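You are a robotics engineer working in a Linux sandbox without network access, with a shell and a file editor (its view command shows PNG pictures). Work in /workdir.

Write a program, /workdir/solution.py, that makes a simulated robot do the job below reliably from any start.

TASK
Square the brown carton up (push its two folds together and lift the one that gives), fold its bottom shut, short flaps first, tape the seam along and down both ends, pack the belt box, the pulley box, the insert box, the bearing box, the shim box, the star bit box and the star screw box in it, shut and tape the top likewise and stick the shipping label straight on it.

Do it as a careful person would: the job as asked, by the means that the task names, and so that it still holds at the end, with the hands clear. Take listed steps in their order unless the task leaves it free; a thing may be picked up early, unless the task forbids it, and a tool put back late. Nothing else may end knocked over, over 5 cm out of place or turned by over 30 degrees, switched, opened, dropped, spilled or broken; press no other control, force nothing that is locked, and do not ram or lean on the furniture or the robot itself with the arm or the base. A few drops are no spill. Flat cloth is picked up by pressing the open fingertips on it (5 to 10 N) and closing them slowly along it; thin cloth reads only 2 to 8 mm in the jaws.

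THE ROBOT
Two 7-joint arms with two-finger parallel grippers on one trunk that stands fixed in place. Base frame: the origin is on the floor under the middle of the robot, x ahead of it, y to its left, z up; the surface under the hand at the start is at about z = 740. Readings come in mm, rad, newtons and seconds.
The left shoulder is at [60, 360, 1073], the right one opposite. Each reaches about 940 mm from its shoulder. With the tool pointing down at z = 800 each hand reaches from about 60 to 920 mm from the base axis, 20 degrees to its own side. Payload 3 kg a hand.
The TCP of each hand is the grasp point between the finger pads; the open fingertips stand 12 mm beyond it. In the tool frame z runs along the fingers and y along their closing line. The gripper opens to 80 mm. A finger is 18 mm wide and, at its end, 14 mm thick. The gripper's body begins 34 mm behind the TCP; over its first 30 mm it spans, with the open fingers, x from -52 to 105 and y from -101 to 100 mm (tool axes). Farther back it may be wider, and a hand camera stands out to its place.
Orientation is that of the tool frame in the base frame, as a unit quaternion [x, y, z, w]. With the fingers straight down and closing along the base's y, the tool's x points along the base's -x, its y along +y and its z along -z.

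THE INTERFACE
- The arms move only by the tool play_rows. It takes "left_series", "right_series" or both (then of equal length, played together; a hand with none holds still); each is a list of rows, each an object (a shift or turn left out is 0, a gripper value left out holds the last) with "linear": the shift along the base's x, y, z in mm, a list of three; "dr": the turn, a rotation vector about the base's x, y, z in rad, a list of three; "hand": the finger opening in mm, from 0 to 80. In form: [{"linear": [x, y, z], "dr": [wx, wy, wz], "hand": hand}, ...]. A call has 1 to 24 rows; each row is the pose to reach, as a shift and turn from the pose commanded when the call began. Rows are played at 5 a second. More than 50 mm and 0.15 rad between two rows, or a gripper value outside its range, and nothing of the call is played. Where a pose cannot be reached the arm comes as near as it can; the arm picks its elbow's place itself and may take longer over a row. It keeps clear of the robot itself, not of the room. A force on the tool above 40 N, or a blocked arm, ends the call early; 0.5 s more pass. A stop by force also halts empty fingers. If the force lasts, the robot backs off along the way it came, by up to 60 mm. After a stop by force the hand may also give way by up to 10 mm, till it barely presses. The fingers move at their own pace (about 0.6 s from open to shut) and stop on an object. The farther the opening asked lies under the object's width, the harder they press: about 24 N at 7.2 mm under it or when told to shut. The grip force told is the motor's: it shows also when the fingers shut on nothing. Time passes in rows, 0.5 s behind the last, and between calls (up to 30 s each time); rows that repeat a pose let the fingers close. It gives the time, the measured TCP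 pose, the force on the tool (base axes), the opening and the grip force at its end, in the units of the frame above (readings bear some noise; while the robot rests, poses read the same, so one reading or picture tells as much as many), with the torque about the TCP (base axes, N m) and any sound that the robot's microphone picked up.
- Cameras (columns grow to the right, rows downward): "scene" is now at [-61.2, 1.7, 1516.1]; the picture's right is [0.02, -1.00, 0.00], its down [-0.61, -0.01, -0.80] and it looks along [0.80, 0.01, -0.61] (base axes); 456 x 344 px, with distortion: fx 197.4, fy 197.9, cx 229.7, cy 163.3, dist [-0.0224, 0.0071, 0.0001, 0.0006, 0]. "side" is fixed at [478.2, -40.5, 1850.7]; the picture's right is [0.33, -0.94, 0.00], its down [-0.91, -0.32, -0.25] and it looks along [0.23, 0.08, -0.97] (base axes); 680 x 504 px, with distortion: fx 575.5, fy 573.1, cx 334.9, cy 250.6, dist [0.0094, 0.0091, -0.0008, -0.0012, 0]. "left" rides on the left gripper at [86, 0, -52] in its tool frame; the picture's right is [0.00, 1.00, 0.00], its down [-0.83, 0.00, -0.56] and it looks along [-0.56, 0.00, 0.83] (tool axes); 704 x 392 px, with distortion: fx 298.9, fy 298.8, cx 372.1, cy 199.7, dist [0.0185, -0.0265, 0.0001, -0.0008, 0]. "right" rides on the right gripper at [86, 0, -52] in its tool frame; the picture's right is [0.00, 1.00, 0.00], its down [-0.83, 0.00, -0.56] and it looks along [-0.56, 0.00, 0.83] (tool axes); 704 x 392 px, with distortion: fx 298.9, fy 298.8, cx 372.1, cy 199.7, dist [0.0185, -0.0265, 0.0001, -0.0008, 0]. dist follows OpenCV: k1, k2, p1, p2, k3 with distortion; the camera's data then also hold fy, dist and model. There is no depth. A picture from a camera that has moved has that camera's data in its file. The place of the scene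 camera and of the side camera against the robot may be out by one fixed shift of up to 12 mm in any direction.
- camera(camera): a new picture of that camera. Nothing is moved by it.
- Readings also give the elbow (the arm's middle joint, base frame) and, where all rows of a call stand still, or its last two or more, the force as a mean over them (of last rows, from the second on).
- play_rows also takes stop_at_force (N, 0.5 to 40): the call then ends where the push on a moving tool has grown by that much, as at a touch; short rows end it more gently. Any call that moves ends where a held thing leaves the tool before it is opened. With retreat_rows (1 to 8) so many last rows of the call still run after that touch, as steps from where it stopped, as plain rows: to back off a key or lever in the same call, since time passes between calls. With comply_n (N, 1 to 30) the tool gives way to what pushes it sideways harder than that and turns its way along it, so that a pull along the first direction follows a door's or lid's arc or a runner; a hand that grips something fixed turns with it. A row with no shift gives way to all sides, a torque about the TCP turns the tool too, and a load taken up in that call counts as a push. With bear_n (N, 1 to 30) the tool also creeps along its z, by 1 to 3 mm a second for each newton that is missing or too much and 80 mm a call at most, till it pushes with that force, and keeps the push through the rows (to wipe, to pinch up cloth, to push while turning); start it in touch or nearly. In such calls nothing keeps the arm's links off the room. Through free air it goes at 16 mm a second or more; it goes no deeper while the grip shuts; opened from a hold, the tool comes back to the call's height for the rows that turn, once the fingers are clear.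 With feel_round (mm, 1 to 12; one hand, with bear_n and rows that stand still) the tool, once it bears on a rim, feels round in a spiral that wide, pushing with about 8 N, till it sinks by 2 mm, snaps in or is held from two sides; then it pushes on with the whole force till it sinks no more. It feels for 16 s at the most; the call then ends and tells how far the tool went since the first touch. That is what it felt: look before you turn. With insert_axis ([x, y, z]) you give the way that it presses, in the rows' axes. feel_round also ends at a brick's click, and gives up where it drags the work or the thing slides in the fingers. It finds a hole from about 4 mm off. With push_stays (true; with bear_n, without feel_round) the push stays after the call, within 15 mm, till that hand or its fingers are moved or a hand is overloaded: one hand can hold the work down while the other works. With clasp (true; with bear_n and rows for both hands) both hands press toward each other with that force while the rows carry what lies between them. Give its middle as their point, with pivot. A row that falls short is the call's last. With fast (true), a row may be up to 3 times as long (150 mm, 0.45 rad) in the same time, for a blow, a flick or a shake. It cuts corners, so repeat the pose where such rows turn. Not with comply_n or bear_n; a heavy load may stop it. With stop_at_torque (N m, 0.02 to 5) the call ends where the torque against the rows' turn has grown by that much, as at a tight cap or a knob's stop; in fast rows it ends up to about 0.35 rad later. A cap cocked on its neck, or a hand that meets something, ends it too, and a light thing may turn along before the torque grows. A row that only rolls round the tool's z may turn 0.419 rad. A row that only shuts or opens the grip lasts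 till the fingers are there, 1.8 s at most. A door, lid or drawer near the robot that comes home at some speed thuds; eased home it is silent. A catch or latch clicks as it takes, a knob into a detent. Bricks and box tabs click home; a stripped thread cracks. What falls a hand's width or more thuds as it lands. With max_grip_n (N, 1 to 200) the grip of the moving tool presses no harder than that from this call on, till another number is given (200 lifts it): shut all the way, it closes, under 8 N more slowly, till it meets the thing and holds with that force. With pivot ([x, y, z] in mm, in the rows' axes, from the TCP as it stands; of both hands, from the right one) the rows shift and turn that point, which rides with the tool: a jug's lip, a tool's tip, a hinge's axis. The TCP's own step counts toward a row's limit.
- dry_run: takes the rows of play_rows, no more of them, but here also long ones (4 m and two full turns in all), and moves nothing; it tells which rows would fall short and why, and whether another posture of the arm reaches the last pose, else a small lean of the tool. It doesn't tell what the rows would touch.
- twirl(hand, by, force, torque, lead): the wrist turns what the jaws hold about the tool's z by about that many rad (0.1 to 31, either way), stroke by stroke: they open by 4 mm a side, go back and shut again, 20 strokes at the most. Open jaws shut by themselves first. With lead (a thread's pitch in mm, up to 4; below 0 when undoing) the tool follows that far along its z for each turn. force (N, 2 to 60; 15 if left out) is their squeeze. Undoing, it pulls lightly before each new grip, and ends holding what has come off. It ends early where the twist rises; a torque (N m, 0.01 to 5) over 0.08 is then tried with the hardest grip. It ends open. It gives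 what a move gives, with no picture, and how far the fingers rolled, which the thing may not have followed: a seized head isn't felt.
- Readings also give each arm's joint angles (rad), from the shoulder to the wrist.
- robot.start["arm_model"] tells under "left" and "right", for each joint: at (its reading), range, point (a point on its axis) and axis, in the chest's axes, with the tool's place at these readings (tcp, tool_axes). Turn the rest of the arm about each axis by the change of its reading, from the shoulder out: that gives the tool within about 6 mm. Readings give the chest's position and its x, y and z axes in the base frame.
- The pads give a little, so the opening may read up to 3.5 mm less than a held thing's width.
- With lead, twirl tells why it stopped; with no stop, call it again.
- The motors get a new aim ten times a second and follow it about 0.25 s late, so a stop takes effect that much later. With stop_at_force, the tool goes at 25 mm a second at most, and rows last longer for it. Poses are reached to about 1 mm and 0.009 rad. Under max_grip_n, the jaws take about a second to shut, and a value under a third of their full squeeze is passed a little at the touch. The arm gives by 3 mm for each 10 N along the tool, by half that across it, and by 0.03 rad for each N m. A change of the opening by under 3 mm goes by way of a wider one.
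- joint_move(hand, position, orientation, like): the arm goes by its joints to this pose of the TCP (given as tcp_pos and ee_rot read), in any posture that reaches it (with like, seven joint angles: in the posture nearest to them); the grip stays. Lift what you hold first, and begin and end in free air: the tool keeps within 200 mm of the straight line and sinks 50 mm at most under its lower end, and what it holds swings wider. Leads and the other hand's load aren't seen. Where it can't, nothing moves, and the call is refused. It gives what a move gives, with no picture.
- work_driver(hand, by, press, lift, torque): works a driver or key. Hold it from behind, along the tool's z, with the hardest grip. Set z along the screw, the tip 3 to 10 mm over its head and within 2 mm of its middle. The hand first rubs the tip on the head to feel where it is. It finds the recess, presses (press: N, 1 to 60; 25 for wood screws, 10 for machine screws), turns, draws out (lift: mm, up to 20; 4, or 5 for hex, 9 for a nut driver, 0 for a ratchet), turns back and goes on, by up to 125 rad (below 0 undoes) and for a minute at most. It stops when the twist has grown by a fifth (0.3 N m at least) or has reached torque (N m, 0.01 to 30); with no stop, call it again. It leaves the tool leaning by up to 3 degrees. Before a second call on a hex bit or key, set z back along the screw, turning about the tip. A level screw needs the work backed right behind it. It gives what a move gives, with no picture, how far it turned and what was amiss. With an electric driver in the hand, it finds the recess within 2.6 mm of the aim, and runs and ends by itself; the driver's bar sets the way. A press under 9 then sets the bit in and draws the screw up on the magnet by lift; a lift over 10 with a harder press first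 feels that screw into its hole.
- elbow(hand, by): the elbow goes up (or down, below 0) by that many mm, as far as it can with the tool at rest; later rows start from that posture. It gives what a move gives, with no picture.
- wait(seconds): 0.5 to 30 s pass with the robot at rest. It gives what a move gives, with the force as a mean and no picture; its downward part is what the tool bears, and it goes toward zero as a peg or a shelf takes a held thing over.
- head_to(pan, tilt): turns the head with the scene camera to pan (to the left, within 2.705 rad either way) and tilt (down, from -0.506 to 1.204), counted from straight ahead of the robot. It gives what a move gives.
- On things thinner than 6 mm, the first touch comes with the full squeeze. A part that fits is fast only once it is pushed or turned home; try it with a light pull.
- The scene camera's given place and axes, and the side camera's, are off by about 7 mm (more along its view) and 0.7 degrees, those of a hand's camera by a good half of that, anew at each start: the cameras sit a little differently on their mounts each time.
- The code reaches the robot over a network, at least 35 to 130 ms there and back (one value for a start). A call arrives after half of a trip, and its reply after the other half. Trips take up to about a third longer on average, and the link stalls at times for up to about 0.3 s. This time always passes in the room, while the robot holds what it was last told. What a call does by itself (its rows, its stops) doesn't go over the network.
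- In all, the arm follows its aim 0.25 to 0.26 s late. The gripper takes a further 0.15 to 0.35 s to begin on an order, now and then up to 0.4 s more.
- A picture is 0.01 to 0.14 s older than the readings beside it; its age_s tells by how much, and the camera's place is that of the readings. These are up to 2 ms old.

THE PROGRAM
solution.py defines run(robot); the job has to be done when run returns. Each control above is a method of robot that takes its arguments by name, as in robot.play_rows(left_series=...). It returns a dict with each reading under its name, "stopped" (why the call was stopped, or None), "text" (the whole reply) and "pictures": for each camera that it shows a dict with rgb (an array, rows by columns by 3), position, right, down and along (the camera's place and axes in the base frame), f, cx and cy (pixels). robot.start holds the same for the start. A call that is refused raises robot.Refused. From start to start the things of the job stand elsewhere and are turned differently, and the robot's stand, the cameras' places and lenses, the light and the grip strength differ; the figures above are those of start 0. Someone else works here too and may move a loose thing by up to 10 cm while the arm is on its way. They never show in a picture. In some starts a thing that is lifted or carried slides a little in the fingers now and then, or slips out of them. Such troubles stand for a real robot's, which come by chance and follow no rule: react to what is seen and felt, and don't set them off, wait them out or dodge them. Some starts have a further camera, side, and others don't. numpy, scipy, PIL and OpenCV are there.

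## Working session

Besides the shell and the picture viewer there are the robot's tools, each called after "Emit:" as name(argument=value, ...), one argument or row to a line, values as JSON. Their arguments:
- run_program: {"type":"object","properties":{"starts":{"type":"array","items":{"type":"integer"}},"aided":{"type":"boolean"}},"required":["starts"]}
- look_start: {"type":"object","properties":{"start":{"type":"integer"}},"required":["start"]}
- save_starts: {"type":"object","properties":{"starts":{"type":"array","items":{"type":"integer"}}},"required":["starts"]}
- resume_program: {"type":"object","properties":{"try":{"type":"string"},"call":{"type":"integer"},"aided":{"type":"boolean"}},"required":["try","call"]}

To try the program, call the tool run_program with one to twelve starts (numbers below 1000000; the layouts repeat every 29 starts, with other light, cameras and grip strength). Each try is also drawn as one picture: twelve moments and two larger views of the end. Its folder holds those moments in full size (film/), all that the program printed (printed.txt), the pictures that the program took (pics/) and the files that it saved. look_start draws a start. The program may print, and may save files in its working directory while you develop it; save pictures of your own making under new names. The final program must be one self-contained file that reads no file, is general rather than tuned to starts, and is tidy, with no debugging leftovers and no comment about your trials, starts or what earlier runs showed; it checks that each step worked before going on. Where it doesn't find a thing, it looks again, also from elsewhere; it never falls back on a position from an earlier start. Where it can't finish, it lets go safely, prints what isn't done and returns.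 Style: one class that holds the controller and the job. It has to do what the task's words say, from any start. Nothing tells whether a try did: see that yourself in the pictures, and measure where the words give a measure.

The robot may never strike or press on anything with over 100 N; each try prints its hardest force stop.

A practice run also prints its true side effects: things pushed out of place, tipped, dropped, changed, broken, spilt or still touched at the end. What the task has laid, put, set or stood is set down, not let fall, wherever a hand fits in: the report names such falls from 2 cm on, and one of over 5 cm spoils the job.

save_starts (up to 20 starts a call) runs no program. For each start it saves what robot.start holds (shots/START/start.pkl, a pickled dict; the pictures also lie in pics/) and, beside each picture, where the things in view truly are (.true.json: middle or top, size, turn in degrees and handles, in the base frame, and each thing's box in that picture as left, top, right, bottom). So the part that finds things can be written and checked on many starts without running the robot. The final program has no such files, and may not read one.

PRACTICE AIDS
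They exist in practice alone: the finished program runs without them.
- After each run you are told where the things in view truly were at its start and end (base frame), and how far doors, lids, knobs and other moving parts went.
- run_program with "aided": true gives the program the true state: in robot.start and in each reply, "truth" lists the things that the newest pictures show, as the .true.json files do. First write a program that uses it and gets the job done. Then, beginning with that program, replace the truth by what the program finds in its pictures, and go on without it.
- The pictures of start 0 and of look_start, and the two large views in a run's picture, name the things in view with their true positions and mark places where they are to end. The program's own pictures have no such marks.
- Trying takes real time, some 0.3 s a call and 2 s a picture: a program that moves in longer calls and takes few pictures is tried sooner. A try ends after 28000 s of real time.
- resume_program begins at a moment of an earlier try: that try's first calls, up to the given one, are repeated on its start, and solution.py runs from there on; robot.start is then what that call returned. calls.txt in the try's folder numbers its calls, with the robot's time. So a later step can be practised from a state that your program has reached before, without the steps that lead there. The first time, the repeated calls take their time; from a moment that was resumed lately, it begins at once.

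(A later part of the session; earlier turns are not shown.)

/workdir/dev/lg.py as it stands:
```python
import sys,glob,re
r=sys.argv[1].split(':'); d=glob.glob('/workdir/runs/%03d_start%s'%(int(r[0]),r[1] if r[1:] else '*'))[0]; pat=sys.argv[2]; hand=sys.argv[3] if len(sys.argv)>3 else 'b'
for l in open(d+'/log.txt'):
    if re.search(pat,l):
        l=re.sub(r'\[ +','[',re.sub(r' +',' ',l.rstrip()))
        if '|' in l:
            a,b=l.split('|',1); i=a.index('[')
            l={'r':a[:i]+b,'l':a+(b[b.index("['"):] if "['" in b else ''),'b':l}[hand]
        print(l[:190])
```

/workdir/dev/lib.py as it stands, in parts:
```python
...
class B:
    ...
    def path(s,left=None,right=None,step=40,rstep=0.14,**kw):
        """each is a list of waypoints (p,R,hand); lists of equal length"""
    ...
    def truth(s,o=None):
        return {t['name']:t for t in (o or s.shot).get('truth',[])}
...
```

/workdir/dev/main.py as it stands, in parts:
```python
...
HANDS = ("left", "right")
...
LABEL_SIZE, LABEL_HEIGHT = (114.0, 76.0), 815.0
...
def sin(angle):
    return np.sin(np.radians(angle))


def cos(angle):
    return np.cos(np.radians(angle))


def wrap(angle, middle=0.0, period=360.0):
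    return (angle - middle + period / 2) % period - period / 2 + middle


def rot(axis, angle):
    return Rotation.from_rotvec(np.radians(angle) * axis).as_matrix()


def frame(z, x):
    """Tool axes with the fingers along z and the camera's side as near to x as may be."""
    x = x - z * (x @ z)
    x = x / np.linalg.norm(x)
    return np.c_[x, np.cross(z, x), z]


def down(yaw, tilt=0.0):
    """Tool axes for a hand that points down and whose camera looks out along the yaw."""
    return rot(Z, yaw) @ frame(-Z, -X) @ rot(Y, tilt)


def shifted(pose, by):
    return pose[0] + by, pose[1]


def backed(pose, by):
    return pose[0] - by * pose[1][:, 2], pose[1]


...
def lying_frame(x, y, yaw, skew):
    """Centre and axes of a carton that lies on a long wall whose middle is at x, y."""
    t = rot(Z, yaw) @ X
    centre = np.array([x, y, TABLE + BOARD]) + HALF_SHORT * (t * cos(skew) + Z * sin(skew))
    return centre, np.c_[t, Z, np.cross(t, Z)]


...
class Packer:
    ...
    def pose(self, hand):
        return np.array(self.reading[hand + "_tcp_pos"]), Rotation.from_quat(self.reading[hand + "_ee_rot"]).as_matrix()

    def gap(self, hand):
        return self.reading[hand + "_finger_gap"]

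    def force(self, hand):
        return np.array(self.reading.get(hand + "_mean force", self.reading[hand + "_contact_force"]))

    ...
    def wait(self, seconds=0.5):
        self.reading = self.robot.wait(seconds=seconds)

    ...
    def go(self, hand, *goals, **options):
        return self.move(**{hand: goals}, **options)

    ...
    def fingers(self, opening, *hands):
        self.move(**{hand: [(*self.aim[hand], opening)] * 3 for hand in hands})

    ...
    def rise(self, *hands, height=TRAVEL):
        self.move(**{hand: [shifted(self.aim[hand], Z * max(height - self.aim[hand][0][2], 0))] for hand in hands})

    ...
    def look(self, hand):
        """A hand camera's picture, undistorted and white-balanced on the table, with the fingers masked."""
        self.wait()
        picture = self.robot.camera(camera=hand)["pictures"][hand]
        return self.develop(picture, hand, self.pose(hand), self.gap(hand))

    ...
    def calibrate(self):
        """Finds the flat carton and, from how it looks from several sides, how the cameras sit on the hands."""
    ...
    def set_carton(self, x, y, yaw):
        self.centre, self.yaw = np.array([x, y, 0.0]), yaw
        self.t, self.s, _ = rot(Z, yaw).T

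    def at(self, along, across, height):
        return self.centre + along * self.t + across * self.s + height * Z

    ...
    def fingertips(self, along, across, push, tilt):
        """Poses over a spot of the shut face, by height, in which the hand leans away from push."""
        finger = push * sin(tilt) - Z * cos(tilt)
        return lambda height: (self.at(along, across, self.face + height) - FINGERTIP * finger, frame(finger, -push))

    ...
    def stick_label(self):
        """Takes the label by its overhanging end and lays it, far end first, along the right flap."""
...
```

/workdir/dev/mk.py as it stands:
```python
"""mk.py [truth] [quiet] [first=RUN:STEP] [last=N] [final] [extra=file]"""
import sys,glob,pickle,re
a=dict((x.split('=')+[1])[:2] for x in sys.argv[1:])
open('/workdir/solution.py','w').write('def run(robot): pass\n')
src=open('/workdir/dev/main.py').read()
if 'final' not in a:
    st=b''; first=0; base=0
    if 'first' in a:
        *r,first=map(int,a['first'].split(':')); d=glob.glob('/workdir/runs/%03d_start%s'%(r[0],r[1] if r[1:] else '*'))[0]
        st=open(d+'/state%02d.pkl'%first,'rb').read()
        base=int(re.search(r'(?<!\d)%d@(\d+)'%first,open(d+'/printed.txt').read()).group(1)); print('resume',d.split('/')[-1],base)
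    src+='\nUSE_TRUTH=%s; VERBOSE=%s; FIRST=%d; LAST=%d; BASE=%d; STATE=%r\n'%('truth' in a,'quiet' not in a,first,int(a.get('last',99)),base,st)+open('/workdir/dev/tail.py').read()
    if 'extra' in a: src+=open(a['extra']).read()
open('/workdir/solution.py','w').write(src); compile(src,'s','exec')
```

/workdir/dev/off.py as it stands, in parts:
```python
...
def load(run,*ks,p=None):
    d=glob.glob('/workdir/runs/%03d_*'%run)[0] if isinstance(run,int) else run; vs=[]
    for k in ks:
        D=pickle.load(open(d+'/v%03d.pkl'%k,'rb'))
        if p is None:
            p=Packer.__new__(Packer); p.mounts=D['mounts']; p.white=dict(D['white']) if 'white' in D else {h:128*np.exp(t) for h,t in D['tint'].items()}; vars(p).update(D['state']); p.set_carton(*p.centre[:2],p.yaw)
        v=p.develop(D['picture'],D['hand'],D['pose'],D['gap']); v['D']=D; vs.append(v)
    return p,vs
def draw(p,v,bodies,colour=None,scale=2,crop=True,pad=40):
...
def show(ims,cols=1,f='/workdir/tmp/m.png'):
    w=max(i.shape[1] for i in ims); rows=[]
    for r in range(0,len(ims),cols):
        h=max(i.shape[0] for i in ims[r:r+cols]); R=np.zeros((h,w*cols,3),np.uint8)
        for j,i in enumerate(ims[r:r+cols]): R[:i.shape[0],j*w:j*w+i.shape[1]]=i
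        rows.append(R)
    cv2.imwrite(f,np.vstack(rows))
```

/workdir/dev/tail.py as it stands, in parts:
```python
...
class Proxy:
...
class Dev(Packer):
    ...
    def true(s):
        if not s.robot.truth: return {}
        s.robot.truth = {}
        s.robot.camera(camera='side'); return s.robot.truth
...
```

```bash
cd /workdir; ls shots; python3 - <<'E'
import json,glob
for s in (0,1,2,3,4,5):
    T={}
    for f in glob.glob('shots/%d/pics/*.true.json'%s)+glob.glob('shots/%d/*.true.json'%s):
        d=json.load(open(f))
        d=d if isinstance(d,list) else d.get('things',d.get('truth'))
        for t in d: T[t['name']]=t
    print('---',s)
    for n,t in T.items():
        if 'carton' in n and n!='brown carton': continue
        print(' ',n,t.get('centre') or t.get('top'),t.get('size'),t.get('yaw'))
E
python3 dev/lg.py 77:3 'reach|take_gun' r | head -20; cat runs/077_start2/printed.txt | tail -20; nproc
```

```text
0
1
10
11
12
13
14
15
16
17
18
19
2
20
21
22
23
24
25
26
27
28
3
4
5
6
7
8
9
--- 0
  brown carton [679.0, 139.0, 742.0] [220.0, 101.0, 4.0] -76.0
  belt box [710.0, 320.0, 754.0] [80.0, 44.0, 28.0] -92.0
  pulley box [809.0, 323.0, 755.0] [54.0, 54.0, 30.0] -88.0
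  insert box [632.0, 320.0, 751.0] [62.0, 42.0, 22.0] -75.0
  bearing box [608.0, 424.0, 754.0] [44.0, 44.0, 28.0] -93.0
  shim box [876.0, 266.0, 750.0] [58.0, 38.0, 20.0] -94.0
  star bit box [792.0, 470.0, 750.0] [70.0, 28.0, 20.0] -62.0
  star screw box [713.0, 413.0, 751.0] [52.0, 34.0, 22.0] -67.0
  shipping label [810.0, -419.0, 815.0] [76.0, 114.0, 0.0] -85.0
  red tape gun [744.0, -241.0, 769.0] [307.0, 125.0, 58.0] 2.0
--- 1
  brown carton [668.0, 97.0, 742.0] [220.0, 101.0, 4.0] -91.0
  belt box [726.0, 313.0, 754.0] [80.0, 44.0, 28.0] -77.0
  pulley box [816.0, 326.0, 755.0] [54.0, 54.0, 30.0] -87.0
  insert box [619.0, 280.0, 751.0] [62.0, 42.0, 22.0] -105.0
  bearing box [601.0, 445.0, 754.0] [44.0, 44.0, 28.0] -100.0
  shim box [912.0, 330.0, 750.0] [58.0, 38.0, 20.0] -75.0
  star bit box [831.0, 425.0, 750.0] [70.0, 28.0, 20.0] -91.0
  star screw box [720.0, 464.0, 751.0] [52.0, 34.0, 22.0] -80.0
  shipping label [852.0, -417.0, 815.0] [76.0, 114.0, 0.0] -106.0
  red tape gun [744.0, -241.0, 769.0] [307.0, 125.0, 58.0] 2.0
--- 2
  brown carton [670.0, 127.0, 742.0] [220.0, 101.0, 4.0] -70.0
  belt box [698.0, 315.0, 754.0] [80.0, 44.0, 28.0] -72.0
  pulley box [810.0, 304.0, 755.0] [54.0, 54.0, 30.0] -91.0
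  insert box [621.0, 295.0, 751.0] [62.0, 42.0, 22.0] -93.0
  bearing box [638.0, 415.0, 754.0] [44.0, 44.0, 28.0] -118.0
  shim box [900.0, 284.0, 750.0] [58.0, 38.0, 20.0] -105.0
  star bit box [835.0, 425.0, 750.0] [70.0, 28.0, 20.0] -76.0
  star screw box [724.0, 465.0, 751.0] [52.0, 34.0, 22.0] -68.0
  shipping label [885.0, -400.0, 815.0] [76.0, 114.0, 0.0] -92.0
--- 3
  brown carton [653.0, 141.0, 742.0] [220.0, 101.0, 4.0] -78.0
  belt box [735.0, 332.0, 754.0] [80.0, 44.0, 28.0] -92.0
  pulley box [810.0, 327.0, 755.0] [54.0, 54.0, 30.0] -100.0
  insert box [637.0, 314.0, 751.0] [62.0, 42.0, 22.0] -99.0
  bearing box [648.0, 459.0, 754.0] [44.0, 44.0, 28.0] -97.0
  shim box [885.0, 427.0, 750.0] [58.0, 38.0, 20.0] -105.0
  star bit box [804.0, 414.0, 750.0] [70.0, 28.0, 20.0] -122.0
  star screw box [737.0, 419.0, 751.0] [52.0, 34.0, 22.0] -96.0
  shipping label [757.0, -399.0, 815.0] [76.0, 114.0, 0.0] -118.0
--- 4
  brown carton [711.0, 90.0, 742.0] [220.0, 101.0, 4.0] -84.0
  belt box [681.0, 300.0, 754.0] [80.0, 44.0, 28.0] -77.0
  pulley box [803.0, 265.0, 755.0] [54.0, 54.0, 30.0] -97.0
  insert box [587.0, 284.0, 751.0] [62.0, 42.0, 22.0] -77.0
  bearing box [647.0, 447.0, 754.0] [44.0, 44.0, 28.0] -102.0
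  shim box [878.0, 337.0, 750.0] [58.0, 38.0, 20.0] -116.0
  star bit box [851.0, 443.0, 750.0] [70.0, 28.0, 20.0] -126.0
  star screw box [714.0, 464.0, 751.0] [52.0, 34.0, 22.0] -103.0
  shipping label [724.0, -432.0, 815.0] [76.0, 114.0, 0.0] -100.0
  red tape gun [744.0, -241.0, 769.0] [307.0, 125.0, 58.0] 2.0
--- 5
  brown carton [725.0, 130.0, 742.0] [220.0, 101.0, 4.0] -90.0
  belt box [710.0, 320.0, 754.0] [80.0, 44.0, 28.0] -92.0
  pulley box [800.0, 310.0, 755.0] [54.0, 54.0, 30.0] -86.0
  insert box [625.0, 315.0, 751.0] [62.0, 42.0, 22.0] -87.0
  bearing box [640.0, 415.0, 754.0] [44.0, 44.0, 28.0] -95.0
  shim box [885.0, 340.0, 750.0] [58.0, 38.0, 20.0] -88.0
  star bit box [805.0, 415.0, 750.0] [70.0, 28.0, 20.0] -94.0
  star screw box [725.0, 420.0, 751.0] [52.0, 34.0, 22.0] -84.0
  shipping label [845.0, -380.0, 815.0] [76.0, 114.0, 0.0] -90.0
  red tape gun [744.0, -241.0, 769.0] [307.0, 125.0, 58.0] 2.0
21 calibrate:534 t32  [820.8 -92.5 849.4] F[-0.7 1.3 0.1] g80.1 Tz0.00 ['right hand out of reach, approached as far as the arm can: row 12 (row 12: the arm is stretched; short by 6.0 mm and 
134 take_gun:789 t250  [616.8 -279. 1098.7] F[-0.5 1.2 0. ] g79.6 Tz0.01
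142 take_gun:795 t258  [703.6 -264.9 810. ] F[-0.5 0.5 0.2] g70.0 Tz-0.03
143 reach:257 t260  [703.5 -266.4 784.4] F[-0.5 0.8 -0.2] g70.0 Tz-0.04 ["stopped in row 1 (right hand): the force on the tool changed by as much as was asked; the commanded pose now lies on
144 reach:258 t261  [704.1 -266.2 786.7] F[0.2 0.4 -0.4] g70.0 Tz-0.01
153 take_gun:789 t272  [622.5 -278.9 1098.3] F[-1. 0.3 0.8] g79.9 Tz0.01
161 take_gun:795 t279  [703.1 -262. 805.8] F[-0.4 0.7 1.1] g70.2 Tz-0.02
162 reach:257 t281  [703.4 -262.2 783. ] F[-0.1 -0.4 0.1] g70.2 Tz0.02 ["stopped in row 1 (right hand): the force on the tool changed by as much as was asked; the commanded pose now lies on 
163 reach:258 t282  [704.4 -262.1 785.5] F[-0.4 0.2 -0.3] g70.2 Tz0.00
172 take_gun:789 t292  [623. -283.5 1097.5] F[-1. 1.2 0.9] g79.9 Tz0.00
180 take_gun:795 t300  [702.4 -264.1 809.1] F[0.4 0.1 -0.1] g70.1 Tz-0.00
181 reach:257 t302  [701.8 -263.2 784.4] F[-0.6 0.3 1. ] g70.1 Tz0.01 ["stopped in row 1 (right hand): the force on the tool changed by as much as was asked; the commanded pose now lies on t
182 reach:258 t303  [702.3 -263.9 786.3] F[0.6 0.9 0.2] g70.1 Tz0.03
191 take_gun:789 t312  [624. -280.7 1100.4] F[0.1 0.2 0.7] g80.0 Tz0.04
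199 take_gun:795 t320  [705. -263.2 807.7] F[-0.4 0.3 0.3] g70.0 Tz0.01
200 reach:257 t322  [706.4 -264.2 783.5] F[-0.3 0. 0.1] g70.0 Tz-0.00 ["stopped in row 1 (right hand): the force on the tool changed by as much as was asked; the commanded pose now lies on t
201 reach:258 t323  [706.5 -264.3 784.9] F[0.1 -0.2 -0.3] g70.0 Tz0.01
0@0   #21 calibrate:534 ['right hand out of reach, approached as far as the arm can: row 10 (row 10: the arm is stretched; short by 7.0 mm and 0.035 rad)']
FAIL opening the flat carton RuntimeError('the left hand did not reach its pose') [('open_carton', 598), ('calibrate', 534), ('both', 262), ('move', 229)] #21
  #23 let_go:1078 ['right hand out of reach, approached as far as the arm can: row 1 (row 1: the arm is stretched; short by 25.0 mm and 0.0 rad)']
Stopped: the left hand did not reach its pose. Not done: opening the flat carton, squaring the carton up, the bottom's short flaps, the bottom's long flaps, the bottom's tape, turning the carton over, opening the top, packing the belt box, packing the pulley box, packing the insert box, packing the bearing box, packing the shim box, packing the star bit box, packing the star screw box, the top's short flaps, the top's long flaps, the top's tape, the label.
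100@23
2
```

```bash
cd /workdir; ls runs/077_start3 | head -50; ls shots/3/pics; python3 - <<'E'
import sys; sys.path.insert(0,'dev')
from off import *
import glob
fs=sorted(glob.glob('runs/077_start3/v*.pkl'))
ks=[int(f[-7:-4]) for f in fs][-2:]
p,vs=load('runs/077_start3',*ks)
for v in vs: print(v['D']['pose'][0], {k:(t.get('centre'),t.get('size'),t.get('yaw')) for k,t in v['D']['truth'].items() if 'carton' not in k})
show([draw(p,v,None,scale=1) for v in vs],2)
E
```

```text
calls.txt
film
film.png
log.txt
pics
printed.txt
solution.py
state00.pkl
state01.pkl
state02.pkl
state03.pkl
state04.pkl
state100.pkl
v001.pkl
v002.pkl
v003.pkl
v004.pkl
v005.pkl
v006.pkl
v007.pkl
v008.pkl
v009.pkl
v010.pkl
v011.pkl
v012.pkl
v013.pkl
v014.pkl
v015.pkl
v016.pkl
v017.pkl
v018.pkl
v019.pkl
v020.pkl
v021.pkl
v022.pkl
v023.pkl
v024.pkl
v025.pkl
v026.pkl
v027.pkl
v028.pkl
v029.pkl
v030.pkl
v031.pkl
v032.pkl
v033.pkl
v034.pkl
v035.pkl
v036.pkl
v037.pkl
000_left.json
000_left.png
000_left.true.json
000_right.json
000_right.png
000_right.true.json
000_scene.json
000_scene.png
000_scene.true.json
000_side.json
000_side.png
000_side.true.json
[ 640.8 -270.3 1001.7] {'belt box': ([735.0, 332.0, 754.0], [80.0, 44.0, 28.0], -92.0), 'pulley box': ([810.0, 327.0, 755.0], [54.0, 54.0, 30.0], -100.0), 'insert box': ([637.0, 314.0, 751.0], [62.0, 42.0, 22.0], -99.0), 'bearing box': ([648.0, 459.0, 754.0], [44.0, 44.0, 28.0], -97.0), 'shim box': ([885.0, 427.0, 750.0], [58.0, 38.0, 20.0], -105.0), 'star bit box': ([804.0, 414.0, 750.0], [70.0, 28.0, 20.0], -122.0), 'star screw box': ([737.0, 419.0, 751.0], [52.0, 34.0, 22.0], -96.0), 'shipping label': ([757.0, -399.0, 815.0], [76.0, 114.0, 0.0], -118.0), 'red tape gun': ([744.0, -241.0, 769.0], [307.0, 125.0, 58.0], 2.0)}
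[ 707.  -261.2  827.1] {'belt box': ([735.0, 332.0, 754.0], [80.0, 44.0, 28.0], -92.0), 'pulley box': ([810.0, 327.0, 755.0], [54.0, 54.0, 30.0], -100.0), 'insert box': ([637.0, 314.0, 751.0], [62.0, 42.0, 22.0], -99.0), 'bearing box': ([648.0, 459.0, 754.0], [44.0, 44.0, 28.0], -97.0), 'shim box': ([885.0, 427.0, 750.0], [58.0, 38.0, 20.0], -105.0), 'star bit box': ([804.0, 414.0, 750.0], [70.0, 28.0, 20.0], -122.0), 'star screw box': ([737.0, 419.0, 751.0], [52.0, 34.0, 22.0], -96.0), 'shipping label': ([757.0, -399.0, 815.0], [76.0, 114.0, 0.0], -118.0), 'red tape gun': ([744.0, -241.0, 769.0], [307.0, 125.0, 58.0], 2.0), 'label feeder': ([780.0, -412.0, 777.0], [120.0, 118.0, 75.0], -118.0)}
```

View /workdir/tmp/m.png

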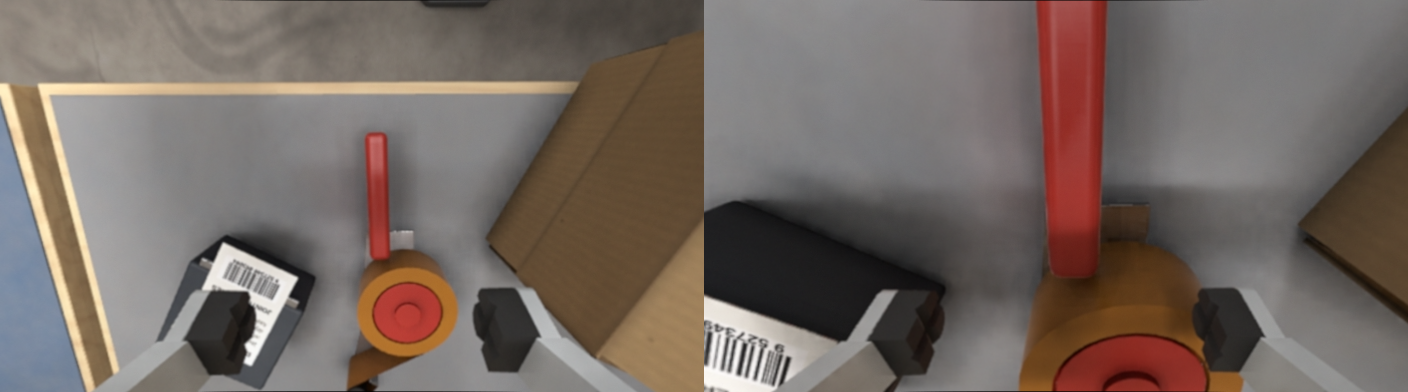

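```bash
cd /workdir; python3 dev/lg.py 77:1 '' r | sed -n '/== 17/,$p' | cut -c1-170; echo; python3 dev/lg.py 75 '' r | sed -n '/== 17/,$p' | cut -c1-150 | tail -32
```

```text
== 17 the label
519 seek:432 t947  [758.8 -349.3 1029.6] F[-0.2 -0.1 0.2] g53.8 Tz-0.02
520 look:307 t948  [758.8 -349.4 1029.5] F[0. -0.1 -0.4] g53.8 Tz-0.00
 shipping label v70 [851.7 -416.2 163.9] err [-0.3 0.8 -0.1] m0.96
522 stick_label:1038 t952  [767.2 -391.8 837.2] F[-1. 0.3 0.8] g53.8 Tz0.03
523 stick_label:1040 t953  [806.7 -404.1 836. ] F[0.1 -0.1 -0.9] g53.8 Tz-0.00
524 stick_label:1041 t955  [807. -404.2 835.3] F[-1. 0. -0.] g0.2 Tz-0.02
525 stick_label:1042 t958  [759.6 -390.2 919.8] F[0.2 0.4 0.4] g0.2 Tz0.05
526 stick_label:1049 t962  [637.1 -41.9 969.7] F[0.3 -0.3 -0.5] g0.2 Tz0.03
527 stick_label:1051 t965  [636.8 -41.5 969.8] F[-0.5 -0.4 -0.1] g0.2 Tz0.01
528 stick_label:1052 t966  [636.9 -41.5 969.7] F[-0.4 0.3 0.1] g0.2 Tz0.01
529 press:276 t968  [636.9 -41.4 969.8] F[-0.1 -0. -0.1] g0.2 Tz0.01
530 press:280 t968  [636.7 -41.4 969.9] F[0.2 0.3 -0.3] g0.2 Tz0.01
531 press:276 t969  [636.7 -41.4 969.9] F[0. -0.1 0.2] g0.2 Tz-0.03
532 press:280 t970  [636.6 -41.4 970. ] F[-0.7 -0.7 0.5] g0.2 Tz-0.02
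533 press:276 t971  [636.6 -41.4 970. ] F[-0.2 0.1 0.1] g0.2 Tz0.02
534 stick_label:1054 t977  [625. -37.4 888.9] F[-0.2 -2.5 0.1] g0.2 Tz0.03
535 stick_label:1054 t979  [626.8 -37.3 879.1] F[-0.8 0.5 -0.7] g0.2 Tz0.03
536 stick_label:1055 t980  [626.9 -37.3 878.6] F[0.1 0.4 -0.1] g16.1 Tz-0.04
537 stick_label:1056 t983  [592.4 -26.8 924.3] F[0.8 -0.2 0.1] g16.1 Tz0.01
538 stick_label:1057 t985  [592.5 -26.5 924.1] F[-0.3 -0.8 -0.1] g16.1 Tz-0.00
539 stick_label:1060 t987  [700.6 -61. 877.9] F[-1.8 -0.5 0.2] g0.5 Tz-0.03 ['stopped in row 5 (right hand): the force on the tool passed its limit at 40 N (the readings 
540 let_go:1076 t988  [700.6 -61. 878. ] F[-0.1 -0.1 -0.1] g16.4 Tz0.01
541 let_go:1077 t991  [700.3 -61.5 918. ] F[0.2 0. 0.2] g16.4 Tz0.01
542 let_go:1078 t992  [700.9 -59.3 1100.1] F[0.8 0.1 0.7] g16.4 Tz0.01
== again
== 17 the label
543 seek:432 t994  [757.8 -347.4 1030.5] F[-0.1 1.4 0.3] g54.1 Tz0.04
544 look:307 t996  [758. -347.6 1030.5] F[-0. 0. 0.] g54.1 Tz0.00
 shipping label v71 None err None m0.60
546 seek:432 t998  [680.6 -399.6 1030.8] F[-1. -0.5 0.3] g54.1 Tz-0.02
547 look:307 t1000  [680.6 -400. 1030.5] F[-0.1 -0. -0.1] g54.1 Tz0.00
 shipping label v72 None err None m0.60
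549 seek:432 t1001  [638. -298.5 1099.1] F[-0.9 0.2 -1. ] g54.1 Tz-0.03
550 look:307 t1002  [638.3 -298.8 1098.9] F[0.2 -0. 0.1] g54.1 Tz-0.02
 shipping label v73 None err None m0.60
552 let_go:1077 t1004  [645.4 -300. 1138.1] F[-0.2 0.2 -0.4] g54.1 Tz-0.00
553 let_go:1078 t1004  [645.3 -299.6 1138.3] F[0.3 -0.2 0.1] g54.1 Tz0.03
== again
== 17 the label
554 seek:432 t1007  [760.2 -350.7 1030.5] F[-0.2 -0.6 0.9] g54.1 Tz0.04
555 look:307 t1008  [760.3 -350.9 1030.8] F[-0.2 -0.1 0. ] g54.1 Tz0.02
 shipping label v74 None err None m0.60
557 seek:432 t1012  [680.1 -400.6 1029.6] F[-0.8 0.9 -0.4] g54.1 Tz-0.01
558 look:307 t1012  [680.1 -400.5 1030. ] F[-0.1 -0.1 0.2] g54.1 Tz0.01
 shipping label v75 None err None m0.60
560 seek:432 t1014  [640.8 -299.7 1100.4] F[0.3 -0.6 0.1] g54.1 Tz-0.03
561 look:307 t1015  [640.7 -299.4 1100.5] F[0.3 -0.1 0.2] g54.1 Tz0.01
 shipping label v76 None err None m0.60
563 let_go:1077 t1016  [647. -299.3 1139. ] F[-0.3 -0.1 -0.5] g54.1 Tz0.02
564 let_go:1078 t1017  [646.8 -299.2 1138.9] F[0. 0. -0.] g54.1 Tz-0.03
== again
== 17 the label
565 seek:432 t1020  [760.2 -349.6 1031.2] F[-0.1 0. 0. ] g54.1 Tz0.01
566 look:307 t1021  [760.2 -349.7 1031.4] F[-0.2 -0.2 0. ] g54.1 Tz0.00
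 shipping label v77 None err None m0.60
568 seek:432 t1024  [680. -400.6 1030.6] F[0.1 -0.4 1. ] g54.1 Tz-0.00
569 look:307 t1025  [680. -400.3 1030.5] F[0.1 -0. -0.2] g54.1 Tz-0.02
 shipping label v78 None err None m0.60
571 seek:432 t1027  [640.1 -301.2 1100.1] F[0.3 0.7 -0.5] g54.1 Tz-0.01
572 look:307 t1028  [640.3 -301.4 1099.8] F[-0. 0.2 -0. ] g54.1 Tz0.03
 shipping label v79 None err None m0.60
574 let_go:1077 t1030  [646.7 -299.4 1138.9] F[0.3 1.1 -0.5] g54.1 Tz-0.01 ['left hand out of reach, approached as far as the arm can: row 4 (row 4: the arm is stretched;
575 let_go:1078 t1030  [646.7 -299.7 1138.8] F[-0.1 -0.1 0.2] g54.1 Tz-0.00

520 stick_label:1013 t1013  [615.2 -32.6 880.6] F[-1.2 -1. 2.6] g0.5 Tz0.05
521 stick_label:1014 t1015  [614.8 -32.5 879.5] F[-0.1 -0.1 0.7] g16.4 Tz-0.04
522 stick_label:1016 t1018  [581.8 -22.7 925.6] F[-0.5 0.7 -0.6] g16.4 Tz-0.02
523 stick_label:1017 t1020  [582. -22.6 925.3] F[0.3 0.1 -0.2] g16.4 Tz0.03
524 stick_label:1020 t1022  [687.5 -57.2 860.8] F[-0.4 0.9 -0.5] g0.0 Tz0.04
525 press:272 t1023  [687.5 -57.2 860.9] F[0.2 0.1 -0.1] g0.0 Tz-0.01
526 press:276 t1024  [687.5 -57. 857.7] F[-0.5 -1.9 3. ] g0.0 Tz0.00
527 press:272 t1025  [687.6 -56.8 857.7] F[-0.3 -1.8 3.4] g0.0 Tz-0.02
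528 press:276 t1026  [687.8 -56.5 857.6] F[-2.1 -2. 8.6] g0.0 Tz0.01
529 press:272 t1027  [687.8 -56.5 857.6] F[-2.2 -2.8 8.7] g0.0 Tz0.01
530 stick_label:1022 t1028  [688.6 -56.6 888.7] F[-0.1 -0.1 0.2] g0.0 Tz0.01
531 stick_label:1020 t1029  [650.5 -45.5 862.7] F[0.3 0.7 -0.3] g0.0 Tz-0.02
532 press:272 t1031  [650.5 -45.3 862.6] F[-0.1 0.4 0.1] g0.0 Tz-0.01
533 press:276 t1032  [650.9 -44.4 857.7] F[-1.2 -0.4 -0.2] g0.0 Tz-0.01
534 press:272 t1033  [650.9 -44.4 857.7] F[-0.2 -0.1 0.7] g0.0 Tz-0.00
535 press:276 t1034  [650.9 -44.5 857.6] F[-4.6 -1.7 10.4] g0.0 Tz-0.03
536 press:272 t1035  [650.9 -44.5 857.6] F[-4.9 -1.2 10.1] g0.0 Tz-0.05
537 press:276 t1036  [651. -44.5 857.6] F[-4.2 -1.1 9.5] g0.0 Tz-0.05
538 press:272 t1037  [651. -44.5 857.6] F[-4.4 -0.9 8.4] g0.0 Tz-0.02
539 stick_label:1022 t1038  [652.1 -45.2 889. ] F[-0.6 0.9 -0.4] g0.0 Tz0.03
540 stick_label:1020 t1039  [613.4 -33.4 861.1] F[0. -0.5 -0.2] g0.0 Tz-0.03
541 press:272 t1040  [613.6 -33.9 860.8] F[-0.1 -0. -0.1] g0.0 Tz-0.02
542 press:276 t1041  [615.6 -34.8 857.7] F[0.1 0.4 3.7] g0.0 Tz-0.02
543 press:272 t1042  [615.6 -34.8 857.7] F[-0.1 -0.3 3.3] g0.0 Tz-0.00
544 press:276 t1043  [616.1 -34.3 857.6] F[-3.4 -3.3 10.1] g0.0 Tz-0.03
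545 press:272 t1044  [616.1 -34.3 857.6] F[-3.8 -3.6 9.4] g0.0 Tz-0.01
546 stick_label:1022 t1045  [615.9 -33.6 887.2] F[-0.3 0. -0.5] g0.0 Tz-0.01
547 stick_label:1023 t1046  [615.7 -31.7 1001.1] F[0.1 0.2 0. ] g0.0 Tz-0.00
548 watch:625 t1049  [617.3 -156.1 1067.6] F[-1. -0.3 0.1] g80.1 Tz0.05
549 look:291 t1050  [617.4 -156.2 1067.6] F[-0.1 0.1 0.2] g80.1 Tz-0.01
551 look:291 t1052  [617.3 -156.2 1067.6] F[-0. 0.1 -0. ] g80.1 Tz0.00
 stand v67 [664.2 -7.6 -17.4] [120.9 122. 96.4 95.7] err [-3.8 0.4 -0.4] true [89.7 89.7 89.9 90. ] m0.86
```

```bash
cd /workdir; cat > dev/x4.py <<'E'

from PIL import Image
class Lab(Dev):
    ims=[]
    def shot(s):
        im=s.robot.camera(camera='left')['pictures']['left']['rgb'][::-1,::-1][90:270,200:470]
        s.ims.append(cv2.resize(np.ascontiguousarray(im),None,fx=1.5,fy=1.5,interpolation=cv2.INTER_CUBIC))
        k=s.robot.truth.get('shipping label'); R=rot(Z,s.yaw)
        print(len(s.ims),k and ((np.array(k['centre'])-s.at(0,0,s.face))@R,k.get('tilt')),'tcp',(s.pose('right')[0]-s.at(0,0,s.face))@R,s.gap('right'),s.force('right'))
    def move(s,step=40.0,turn=8.0,touch=None,**paths):
        if s.on and 'left' in paths: return False
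        if s.on:
            for g in paths['right']:
                r=super().move(step,turn,touch,right=[g])
                if s.pose('right')[0][1]>s.centre[1]-100 and s.pose('right')[0][2]<s.face+110 and not (s.prev is not None and np.linalg.norm(s.prev-np.r_[s.pose('right')[0],s.gap('right')])<4): s.shot(); s.prev=np.r_[s.pose('right')[0],s.gap('right')]
            return r
        return super().move(step,turn,touch,**paths)
    def press(s,hand,f):
        if hand=='right': super().press(hand,f)
    def watch(s): raise KeyError
def run(robot):
    p = Lab(Proxy(robot)); p.stage=17; p.on=False; p.prev=None
    p.calibrate(); c,a=lying_frame(*p.lying); w=c+a@(60,0,0)
    p.set_carton(w[0],w[1]+38,-10); p.face=749
    p.rise(*HANDS,height=1000)
    p.go('left',(p.at(-10,170,865),down(p.yaw-90,-30),80)); p.on=True
    try: p.stick_label()
    except Exception as e: print(repr(e)); p.shot()
    ims=p.ims+[p.ims[0]*0]*(-len(p.ims)%4)
    Image.fromarray(np.vstack([np.hstack(ims[i:i+4]) for i in range(0,len(ims),4)]).astype('uint8')).save('m.png')
E
python3 dev/mk.py quiet extra=dev/x4.py
```

```text
(no output)
```

Emit:
run_program(
  starts=[1],
  aided=true,
)

```text
start 1: the program ran to its end; ended at 87 s after 90 calls; force stops 0; side effects: pk label is still touched; picture: runs/084_start1/film.png
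truly, at the start (base frame, mm): brown carton middle [668.0, 97.0, 742.0], turned -91.0 degrees; belt box middle [726.0, 313.0, 754.0], turned -77.0 degrees; brown carton inside top [623.0, 98.0, 823.0], turned -91.0 degrees; pulley box middle [816.0, 326.0, 755.0], turned -87.0 degrees; insert box middle [619.0, 280.0, 751.0], turned -105.0 degrees; bearing box middle [601.0, 445.0, 754.0], turned -100.0 degrees; shim box middle [912.0, 330.0, 750.0], turned -75.0 degrees; star bit box middle [831.0, 425.0, 750.0], turned -91.0 degrees; star screw box middle [720.0, 464.0, 751.0], turned -80.0 degrees; shipping label middle [852.0, -417.0, 815.0], turned -106.0 degrees; brown carton back bottom flap middle [575.0, -62.0, 751.0], turned to 0.0 degrees (shut 90.0, open 0.0); brown carton back wall middle [666.0, -63.0, 751.0], turned to 178.0 degrees (shut 90.0, open 0.0); brown carton back top flap middle [758.0, -63.0, 751.0], turned to 0.0 degrees (shut 90.0, open 0.0); red tape gun middle [744.0, -241.0, 769.0], turned 2.0 degrees; brown carton front bottom flap middle [576.0, 98.0, 742.0], turned to 0.0 degrees (shut 90.0, open 0.0); brown carton left bottom flap middle [581.0, 128.0, 748.0], turned to 0.0 degrees (shut 90.0, open 0.0)
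truly, at the end (base frame, mm): brown carton middle [561.0, 110.0, 742.0], turned -87.0 degrees; belt box middle [726.0, 313.0, 754.0], turned -77.0 degrees; brown carton inside top [517.0, 108.0, 823.0], turned -87.0 degrees; pulley box middle [816.0, 326.0, 755.0], turned -87.0 degrees; insert box middle [619.0, 280.0, 751.0], turned -105.0 degrees; bearing box middle [601.0, 445.0, 754.0], turned -100.0 degrees; shim box middle [912.0, 330.0, 750.0], turned -75.0 degrees; star bit box middle [831.0, 425.0, 750.0], turned -91.0 degrees; star screw box middle [720.0, 464.0, 751.0], turned -80.0 degrees; shipping label middle [574.0, -30.0, 898.0], turned -98.0 degrees; brown carton left top flap middle [647.0, 145.0, 748.0], turned to -0.0 degrees (shut 90.0, open 0.0); brown carton front top flap middle [652.0, 115.0, 742.0], turned to 0.3 degrees (shut 90.0, open 0.0); brown carton left wall middle [560.0, 140.0, 748.0], turned to 2.0 degrees (shut 90.0, open 0.0); brown carton back top flap middle [661.0, -45.0, 751.0], turned to 0.0 degrees (shut 90.0, open 0.0); brown carton back wall middle [569.0, -50.0, 751.0], turned to 178.0 degrees (shut 90.0, open 0.0); brown carton back bottom flap middle [478.0, -54.0, 751.0], turned to 0.1 degrees (shut 90.0, open 0.0)
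truly, parts that move: brown carton back bottom flap turns from 90 (shut) to 0 (open) degrees: 0 at the start, 0 to 0.1 on the way, 0.1 at the end; brown carton back wall turns from 90 (shut) to 0 (open) degrees: 178 at the start, 176.4 to 178 on the way, 178 at the end; brown carton back top flap turns from 90 (shut) to 0 (open) degrees: 0 at the start, 0 to 0 on the way, 0 at the end; brown carton front bottom flap turns from 90 (shut) to 0 (open) degrees: 0 at the start, 0 to 0 on the way, 0 at the end; brown carton left bottom flap turns from 90 (shut) to 0 (open) degrees: 0 at the start, 0 to 0 on the way, 0 at the end; brown carton left wall turns from 90 (shut) to 0 (open) degrees: 2 at the start, 2 to 3.6 on the way, 2 at the end; brown carton left top flap turns from 90 (shut) to 0 (open) degrees: 0 at the start, 0 to 0 on the way, -0 at the end; brown carton right wall turns from 90 (shut) to 0 (open) degrees: 2 at the start, 2 to 3.6 on the way, 2 at the end
1 (array([ 14.7, -39.2,  40. ]), 41) tcp [-28.6 -38.1  76.1] 0.1 [-0.2  0.2  0.7]
2 (array([  9.7, -40. ,  37. ]), 36) tcp [-36.3 -38.3  69.3] 0.1 [ 0.5 -0.3 -0.5]
3 (array([  7.8, -40.4,  33. ]), 30) tcp [-39.4 -38.9  61.6] 0.1 [ 0.3 -0.5 -0.4]
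4 (array([  5.4, -38.8,  28. ]), 23) tcp [-42.1 -37.4  51.6] 0.1 [0.1 0.7 0.4]
5 (array([  6.4, -38.6,  23. ]), 9) tcp [-40.7 -37.2  42.7] 0.1 [-0.2  0.8 -0.1]
6 (array([  7.4, -38.4,  21. ]), 0) tcp [-38.8 -37.4  38.3] 0.1 [-1.3 -2.5  7.1]
7 (array([  3.5, -39.1,  20. ]), 0) tcp [-38.9 -37.3  38.4] 16.5 [-0.3 -0.2  0. ]
8 (array([-37.9, -46.4,  58. ]), 7) tcp [-74.7 -38.1  80.3] 16.6 [ 0.8  0.2 -1.2]
9 (array([ 32.9, -39. ,  20. ]), 44) tcp [ 37.1 -37.2  41.5] 3.3 [-0.7 -0.8 -0.8]
10 (array([ 41. , -38.6,   7. ]), 4) tcp [ 38.6 -37.1  16.5] 3.3 [-0.9 -0.5  5.1]
11 (array([ 33.7, -37.8,  20. ]), 43) tcp [ 37.3 -36.   40.9] 3.3 [-0.2  0.4 -0.3]
12 (array([ -3.6, -39.3,  21. ]), 47) tcp [  0.2 -37.1  42.7] 3.2 [ 0.5  0.1 -0.1]
13 (array([  1.3, -38.5,   7. ]), 4) tcp [ -0.3 -36.6  16.9] 3.2 [-0.7  0.   5.1]
14 (array([ -4.6, -39.5,  21. ]), 47) tcp [ -0.1 -37.6  42.9] 2.6 [ 0.5  0.5 -0.9]
15 (array([-41.9, -41. ,  21. ]), 48) tcp [-37.2 -38.6  43.1] 2.6 [0.6 0.8 0.4]
16 (array([-34.2, -38.6,   7. ]), 4) tcp [-35.8 -37.3  16.3] 2.5 [-0.7 -1.4  5.7]
17 (array([-43. , -40.2,  20. ]), 45) tcp [-38.8 -38.1  41.4] 2.5 [0.3 0.2 0.1]
  #89 stick_label:1059 ['stopped in row 6 (right hand): the held thing left the tool; the commanded pose is now the measured one']
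RuntimeError('stopped in row 6 (right hand): the held thing left the tool; the commanded pose is now the measured one')
18 (array([-84.6, -40.4, 148. ]), 145) tcp [-37.9 -38.7 180.1] 0.3 [-0.2 -0.3  2.3]
```

View /workdir/runs/084_start1/m.png

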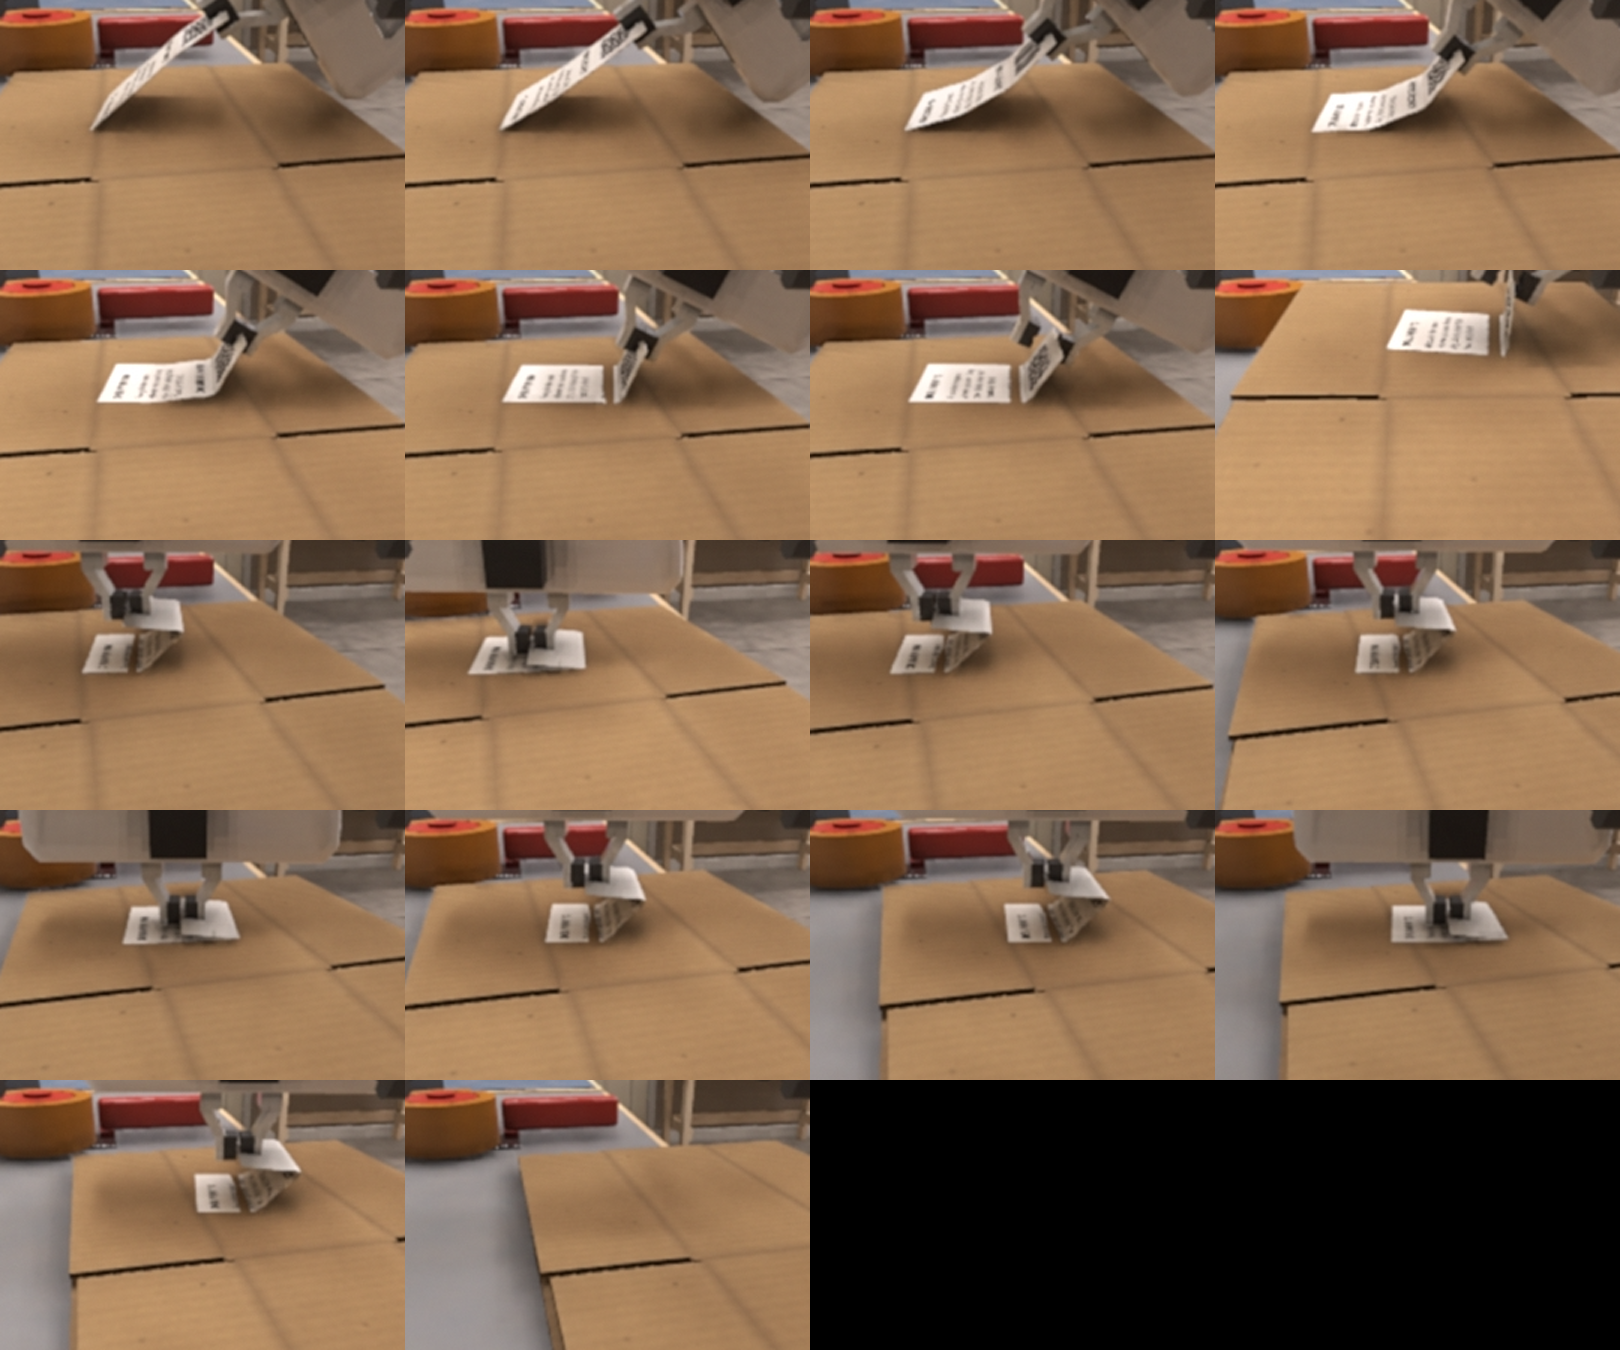

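```bash
cd /workdir; cat > dev/x4.py <<'E'

from PIL import Image
def run(robot):
    s = self = Dev(Proxy(robot)); s.stage=17
    lx=[t for t in robot.start['truth'] if t['name']=='shipping label'][0]['centre'][0]
    var={852:'A',845:'B',757:'C',810:'D',724:'E'}[int(lx)]
    ims=[]
    def shot(tag,pic=False):
        s.wait(0.6); f=s.force('right'); im=s.robot.camera(camera='right')['pictures']['right']['rgb']
        if pic: ims.append(im[60:,130:610])
        k=s.robot.now.get('shipping label'); R=rot(Z,s.yaw)
        print(tag,k and (np.round((np.array(k['centre'])-s.at(0,0,s.face))@R).tolist(),k.get('tilt')),'F',(f@R)[[0,2]],'g',s.gap('right'),s.reading['right_gripper_force'] if pic else '')
    T={t['name']:t for t in robot.start['truth']}
    k=T['brown carton']; s.set_carton(k['centre'][0],k['centre'][1]-60+38,-10); s.face=749
    s.rise(*HANDS,height=1040)
    s.go('left',(np.array([600.,330,1040]),down(-90)))
    k=T['shipping label']; x,y,yaw=k['centre'][0],k['centre'][1],k['yaw']+90
    ahead, left, _ = rot(Z, wrap(yaw, 0, 180)).T
    finger = ahead * cos(38) - Z * sin(38)
    grip = np.array([x, y, LABEL_HEIGHT + 1]) - 19 * ahead - 33 * finger, frame(finger, -left)
    self.go("right", (np.array([700.,-350,1040]),down(90)),(grip[0] - 120 * ahead + 165 * Z, down(wrap(yaw, 0, 180) + 90), 54),
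            shifted(grip, 65 * Z - 80 * ahead), shifted(grip, -40 * ahead))
    self.go("right", grip, step=8)
    if var=='C':
        s.reading=s.robot.play_rows(right_series=[{'hand':0}]*3,max_grip_n=2)
    else: s.fingers({'A':0,'B':0.6,'D':2.5,'E':0}[var],'right')
    print(var); shot('grip',1)
    self.go("right", shifted(grip, 85 * Z - 50 * ahead), step=8); shot('lift',1)
    def laying(dip, height):
        finger = self.t * cos(dip) - Z * sin(dip)
        return self.at(52 - np.sqrt(76 ** 2 - height ** 2), -38, self.face + 3 + height) - 33 * finger, frame(finger, -self.s)
    self.go("right", (np.array([660.0, -250, 1000]), grip[1]), shifted(laying(35, 54), 50 * Z))
    side = self.fingertips(30, 66, -self.s, 50)
    self.go("left", (*shifted(side(120), 150 * self.s), 60), side(33))
    self.go("left", side(8), step=5)
    self.press("left", 12)
    self.go("right", *[laying(*stage) for stage in ((35, 54), (38, 45), (45, 35), (52, 22), (60, 10), (65, 2))], step=4, turn=3)
    shot('laid',1)
    self.fingers(16, "right"); shot('open',1)
    if var=='E':
        for i in range(4):
            s.go('right',backed(s.aim['right'],-3),step=2); shot('push')
        for i in range(6):
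            s.go('right',shifted(s.aim['right'],-4*s.t),step=2); shot('back',i==5)
    for i in range(8):
        s.go('right',shifted(backed(s.aim['right'],5),-1.5*s.t),step=2); shot('off',i==3)
    s.go('right',shifted(backed(s.aim['right'],40),-15*s.t),step=5); shot('end',1)
    ims=ims+[ims[0]*0]*(-len(ims)%4)
    Image.fromarray(np.vstack([np.hstack(ims[i:i+4]) for i in range(0,len(ims),4)]).astype('uint8')).save('m.png')
E
python3 dev/mk.py quiet extra=dev/x4.py
```

```text
(no output)
```

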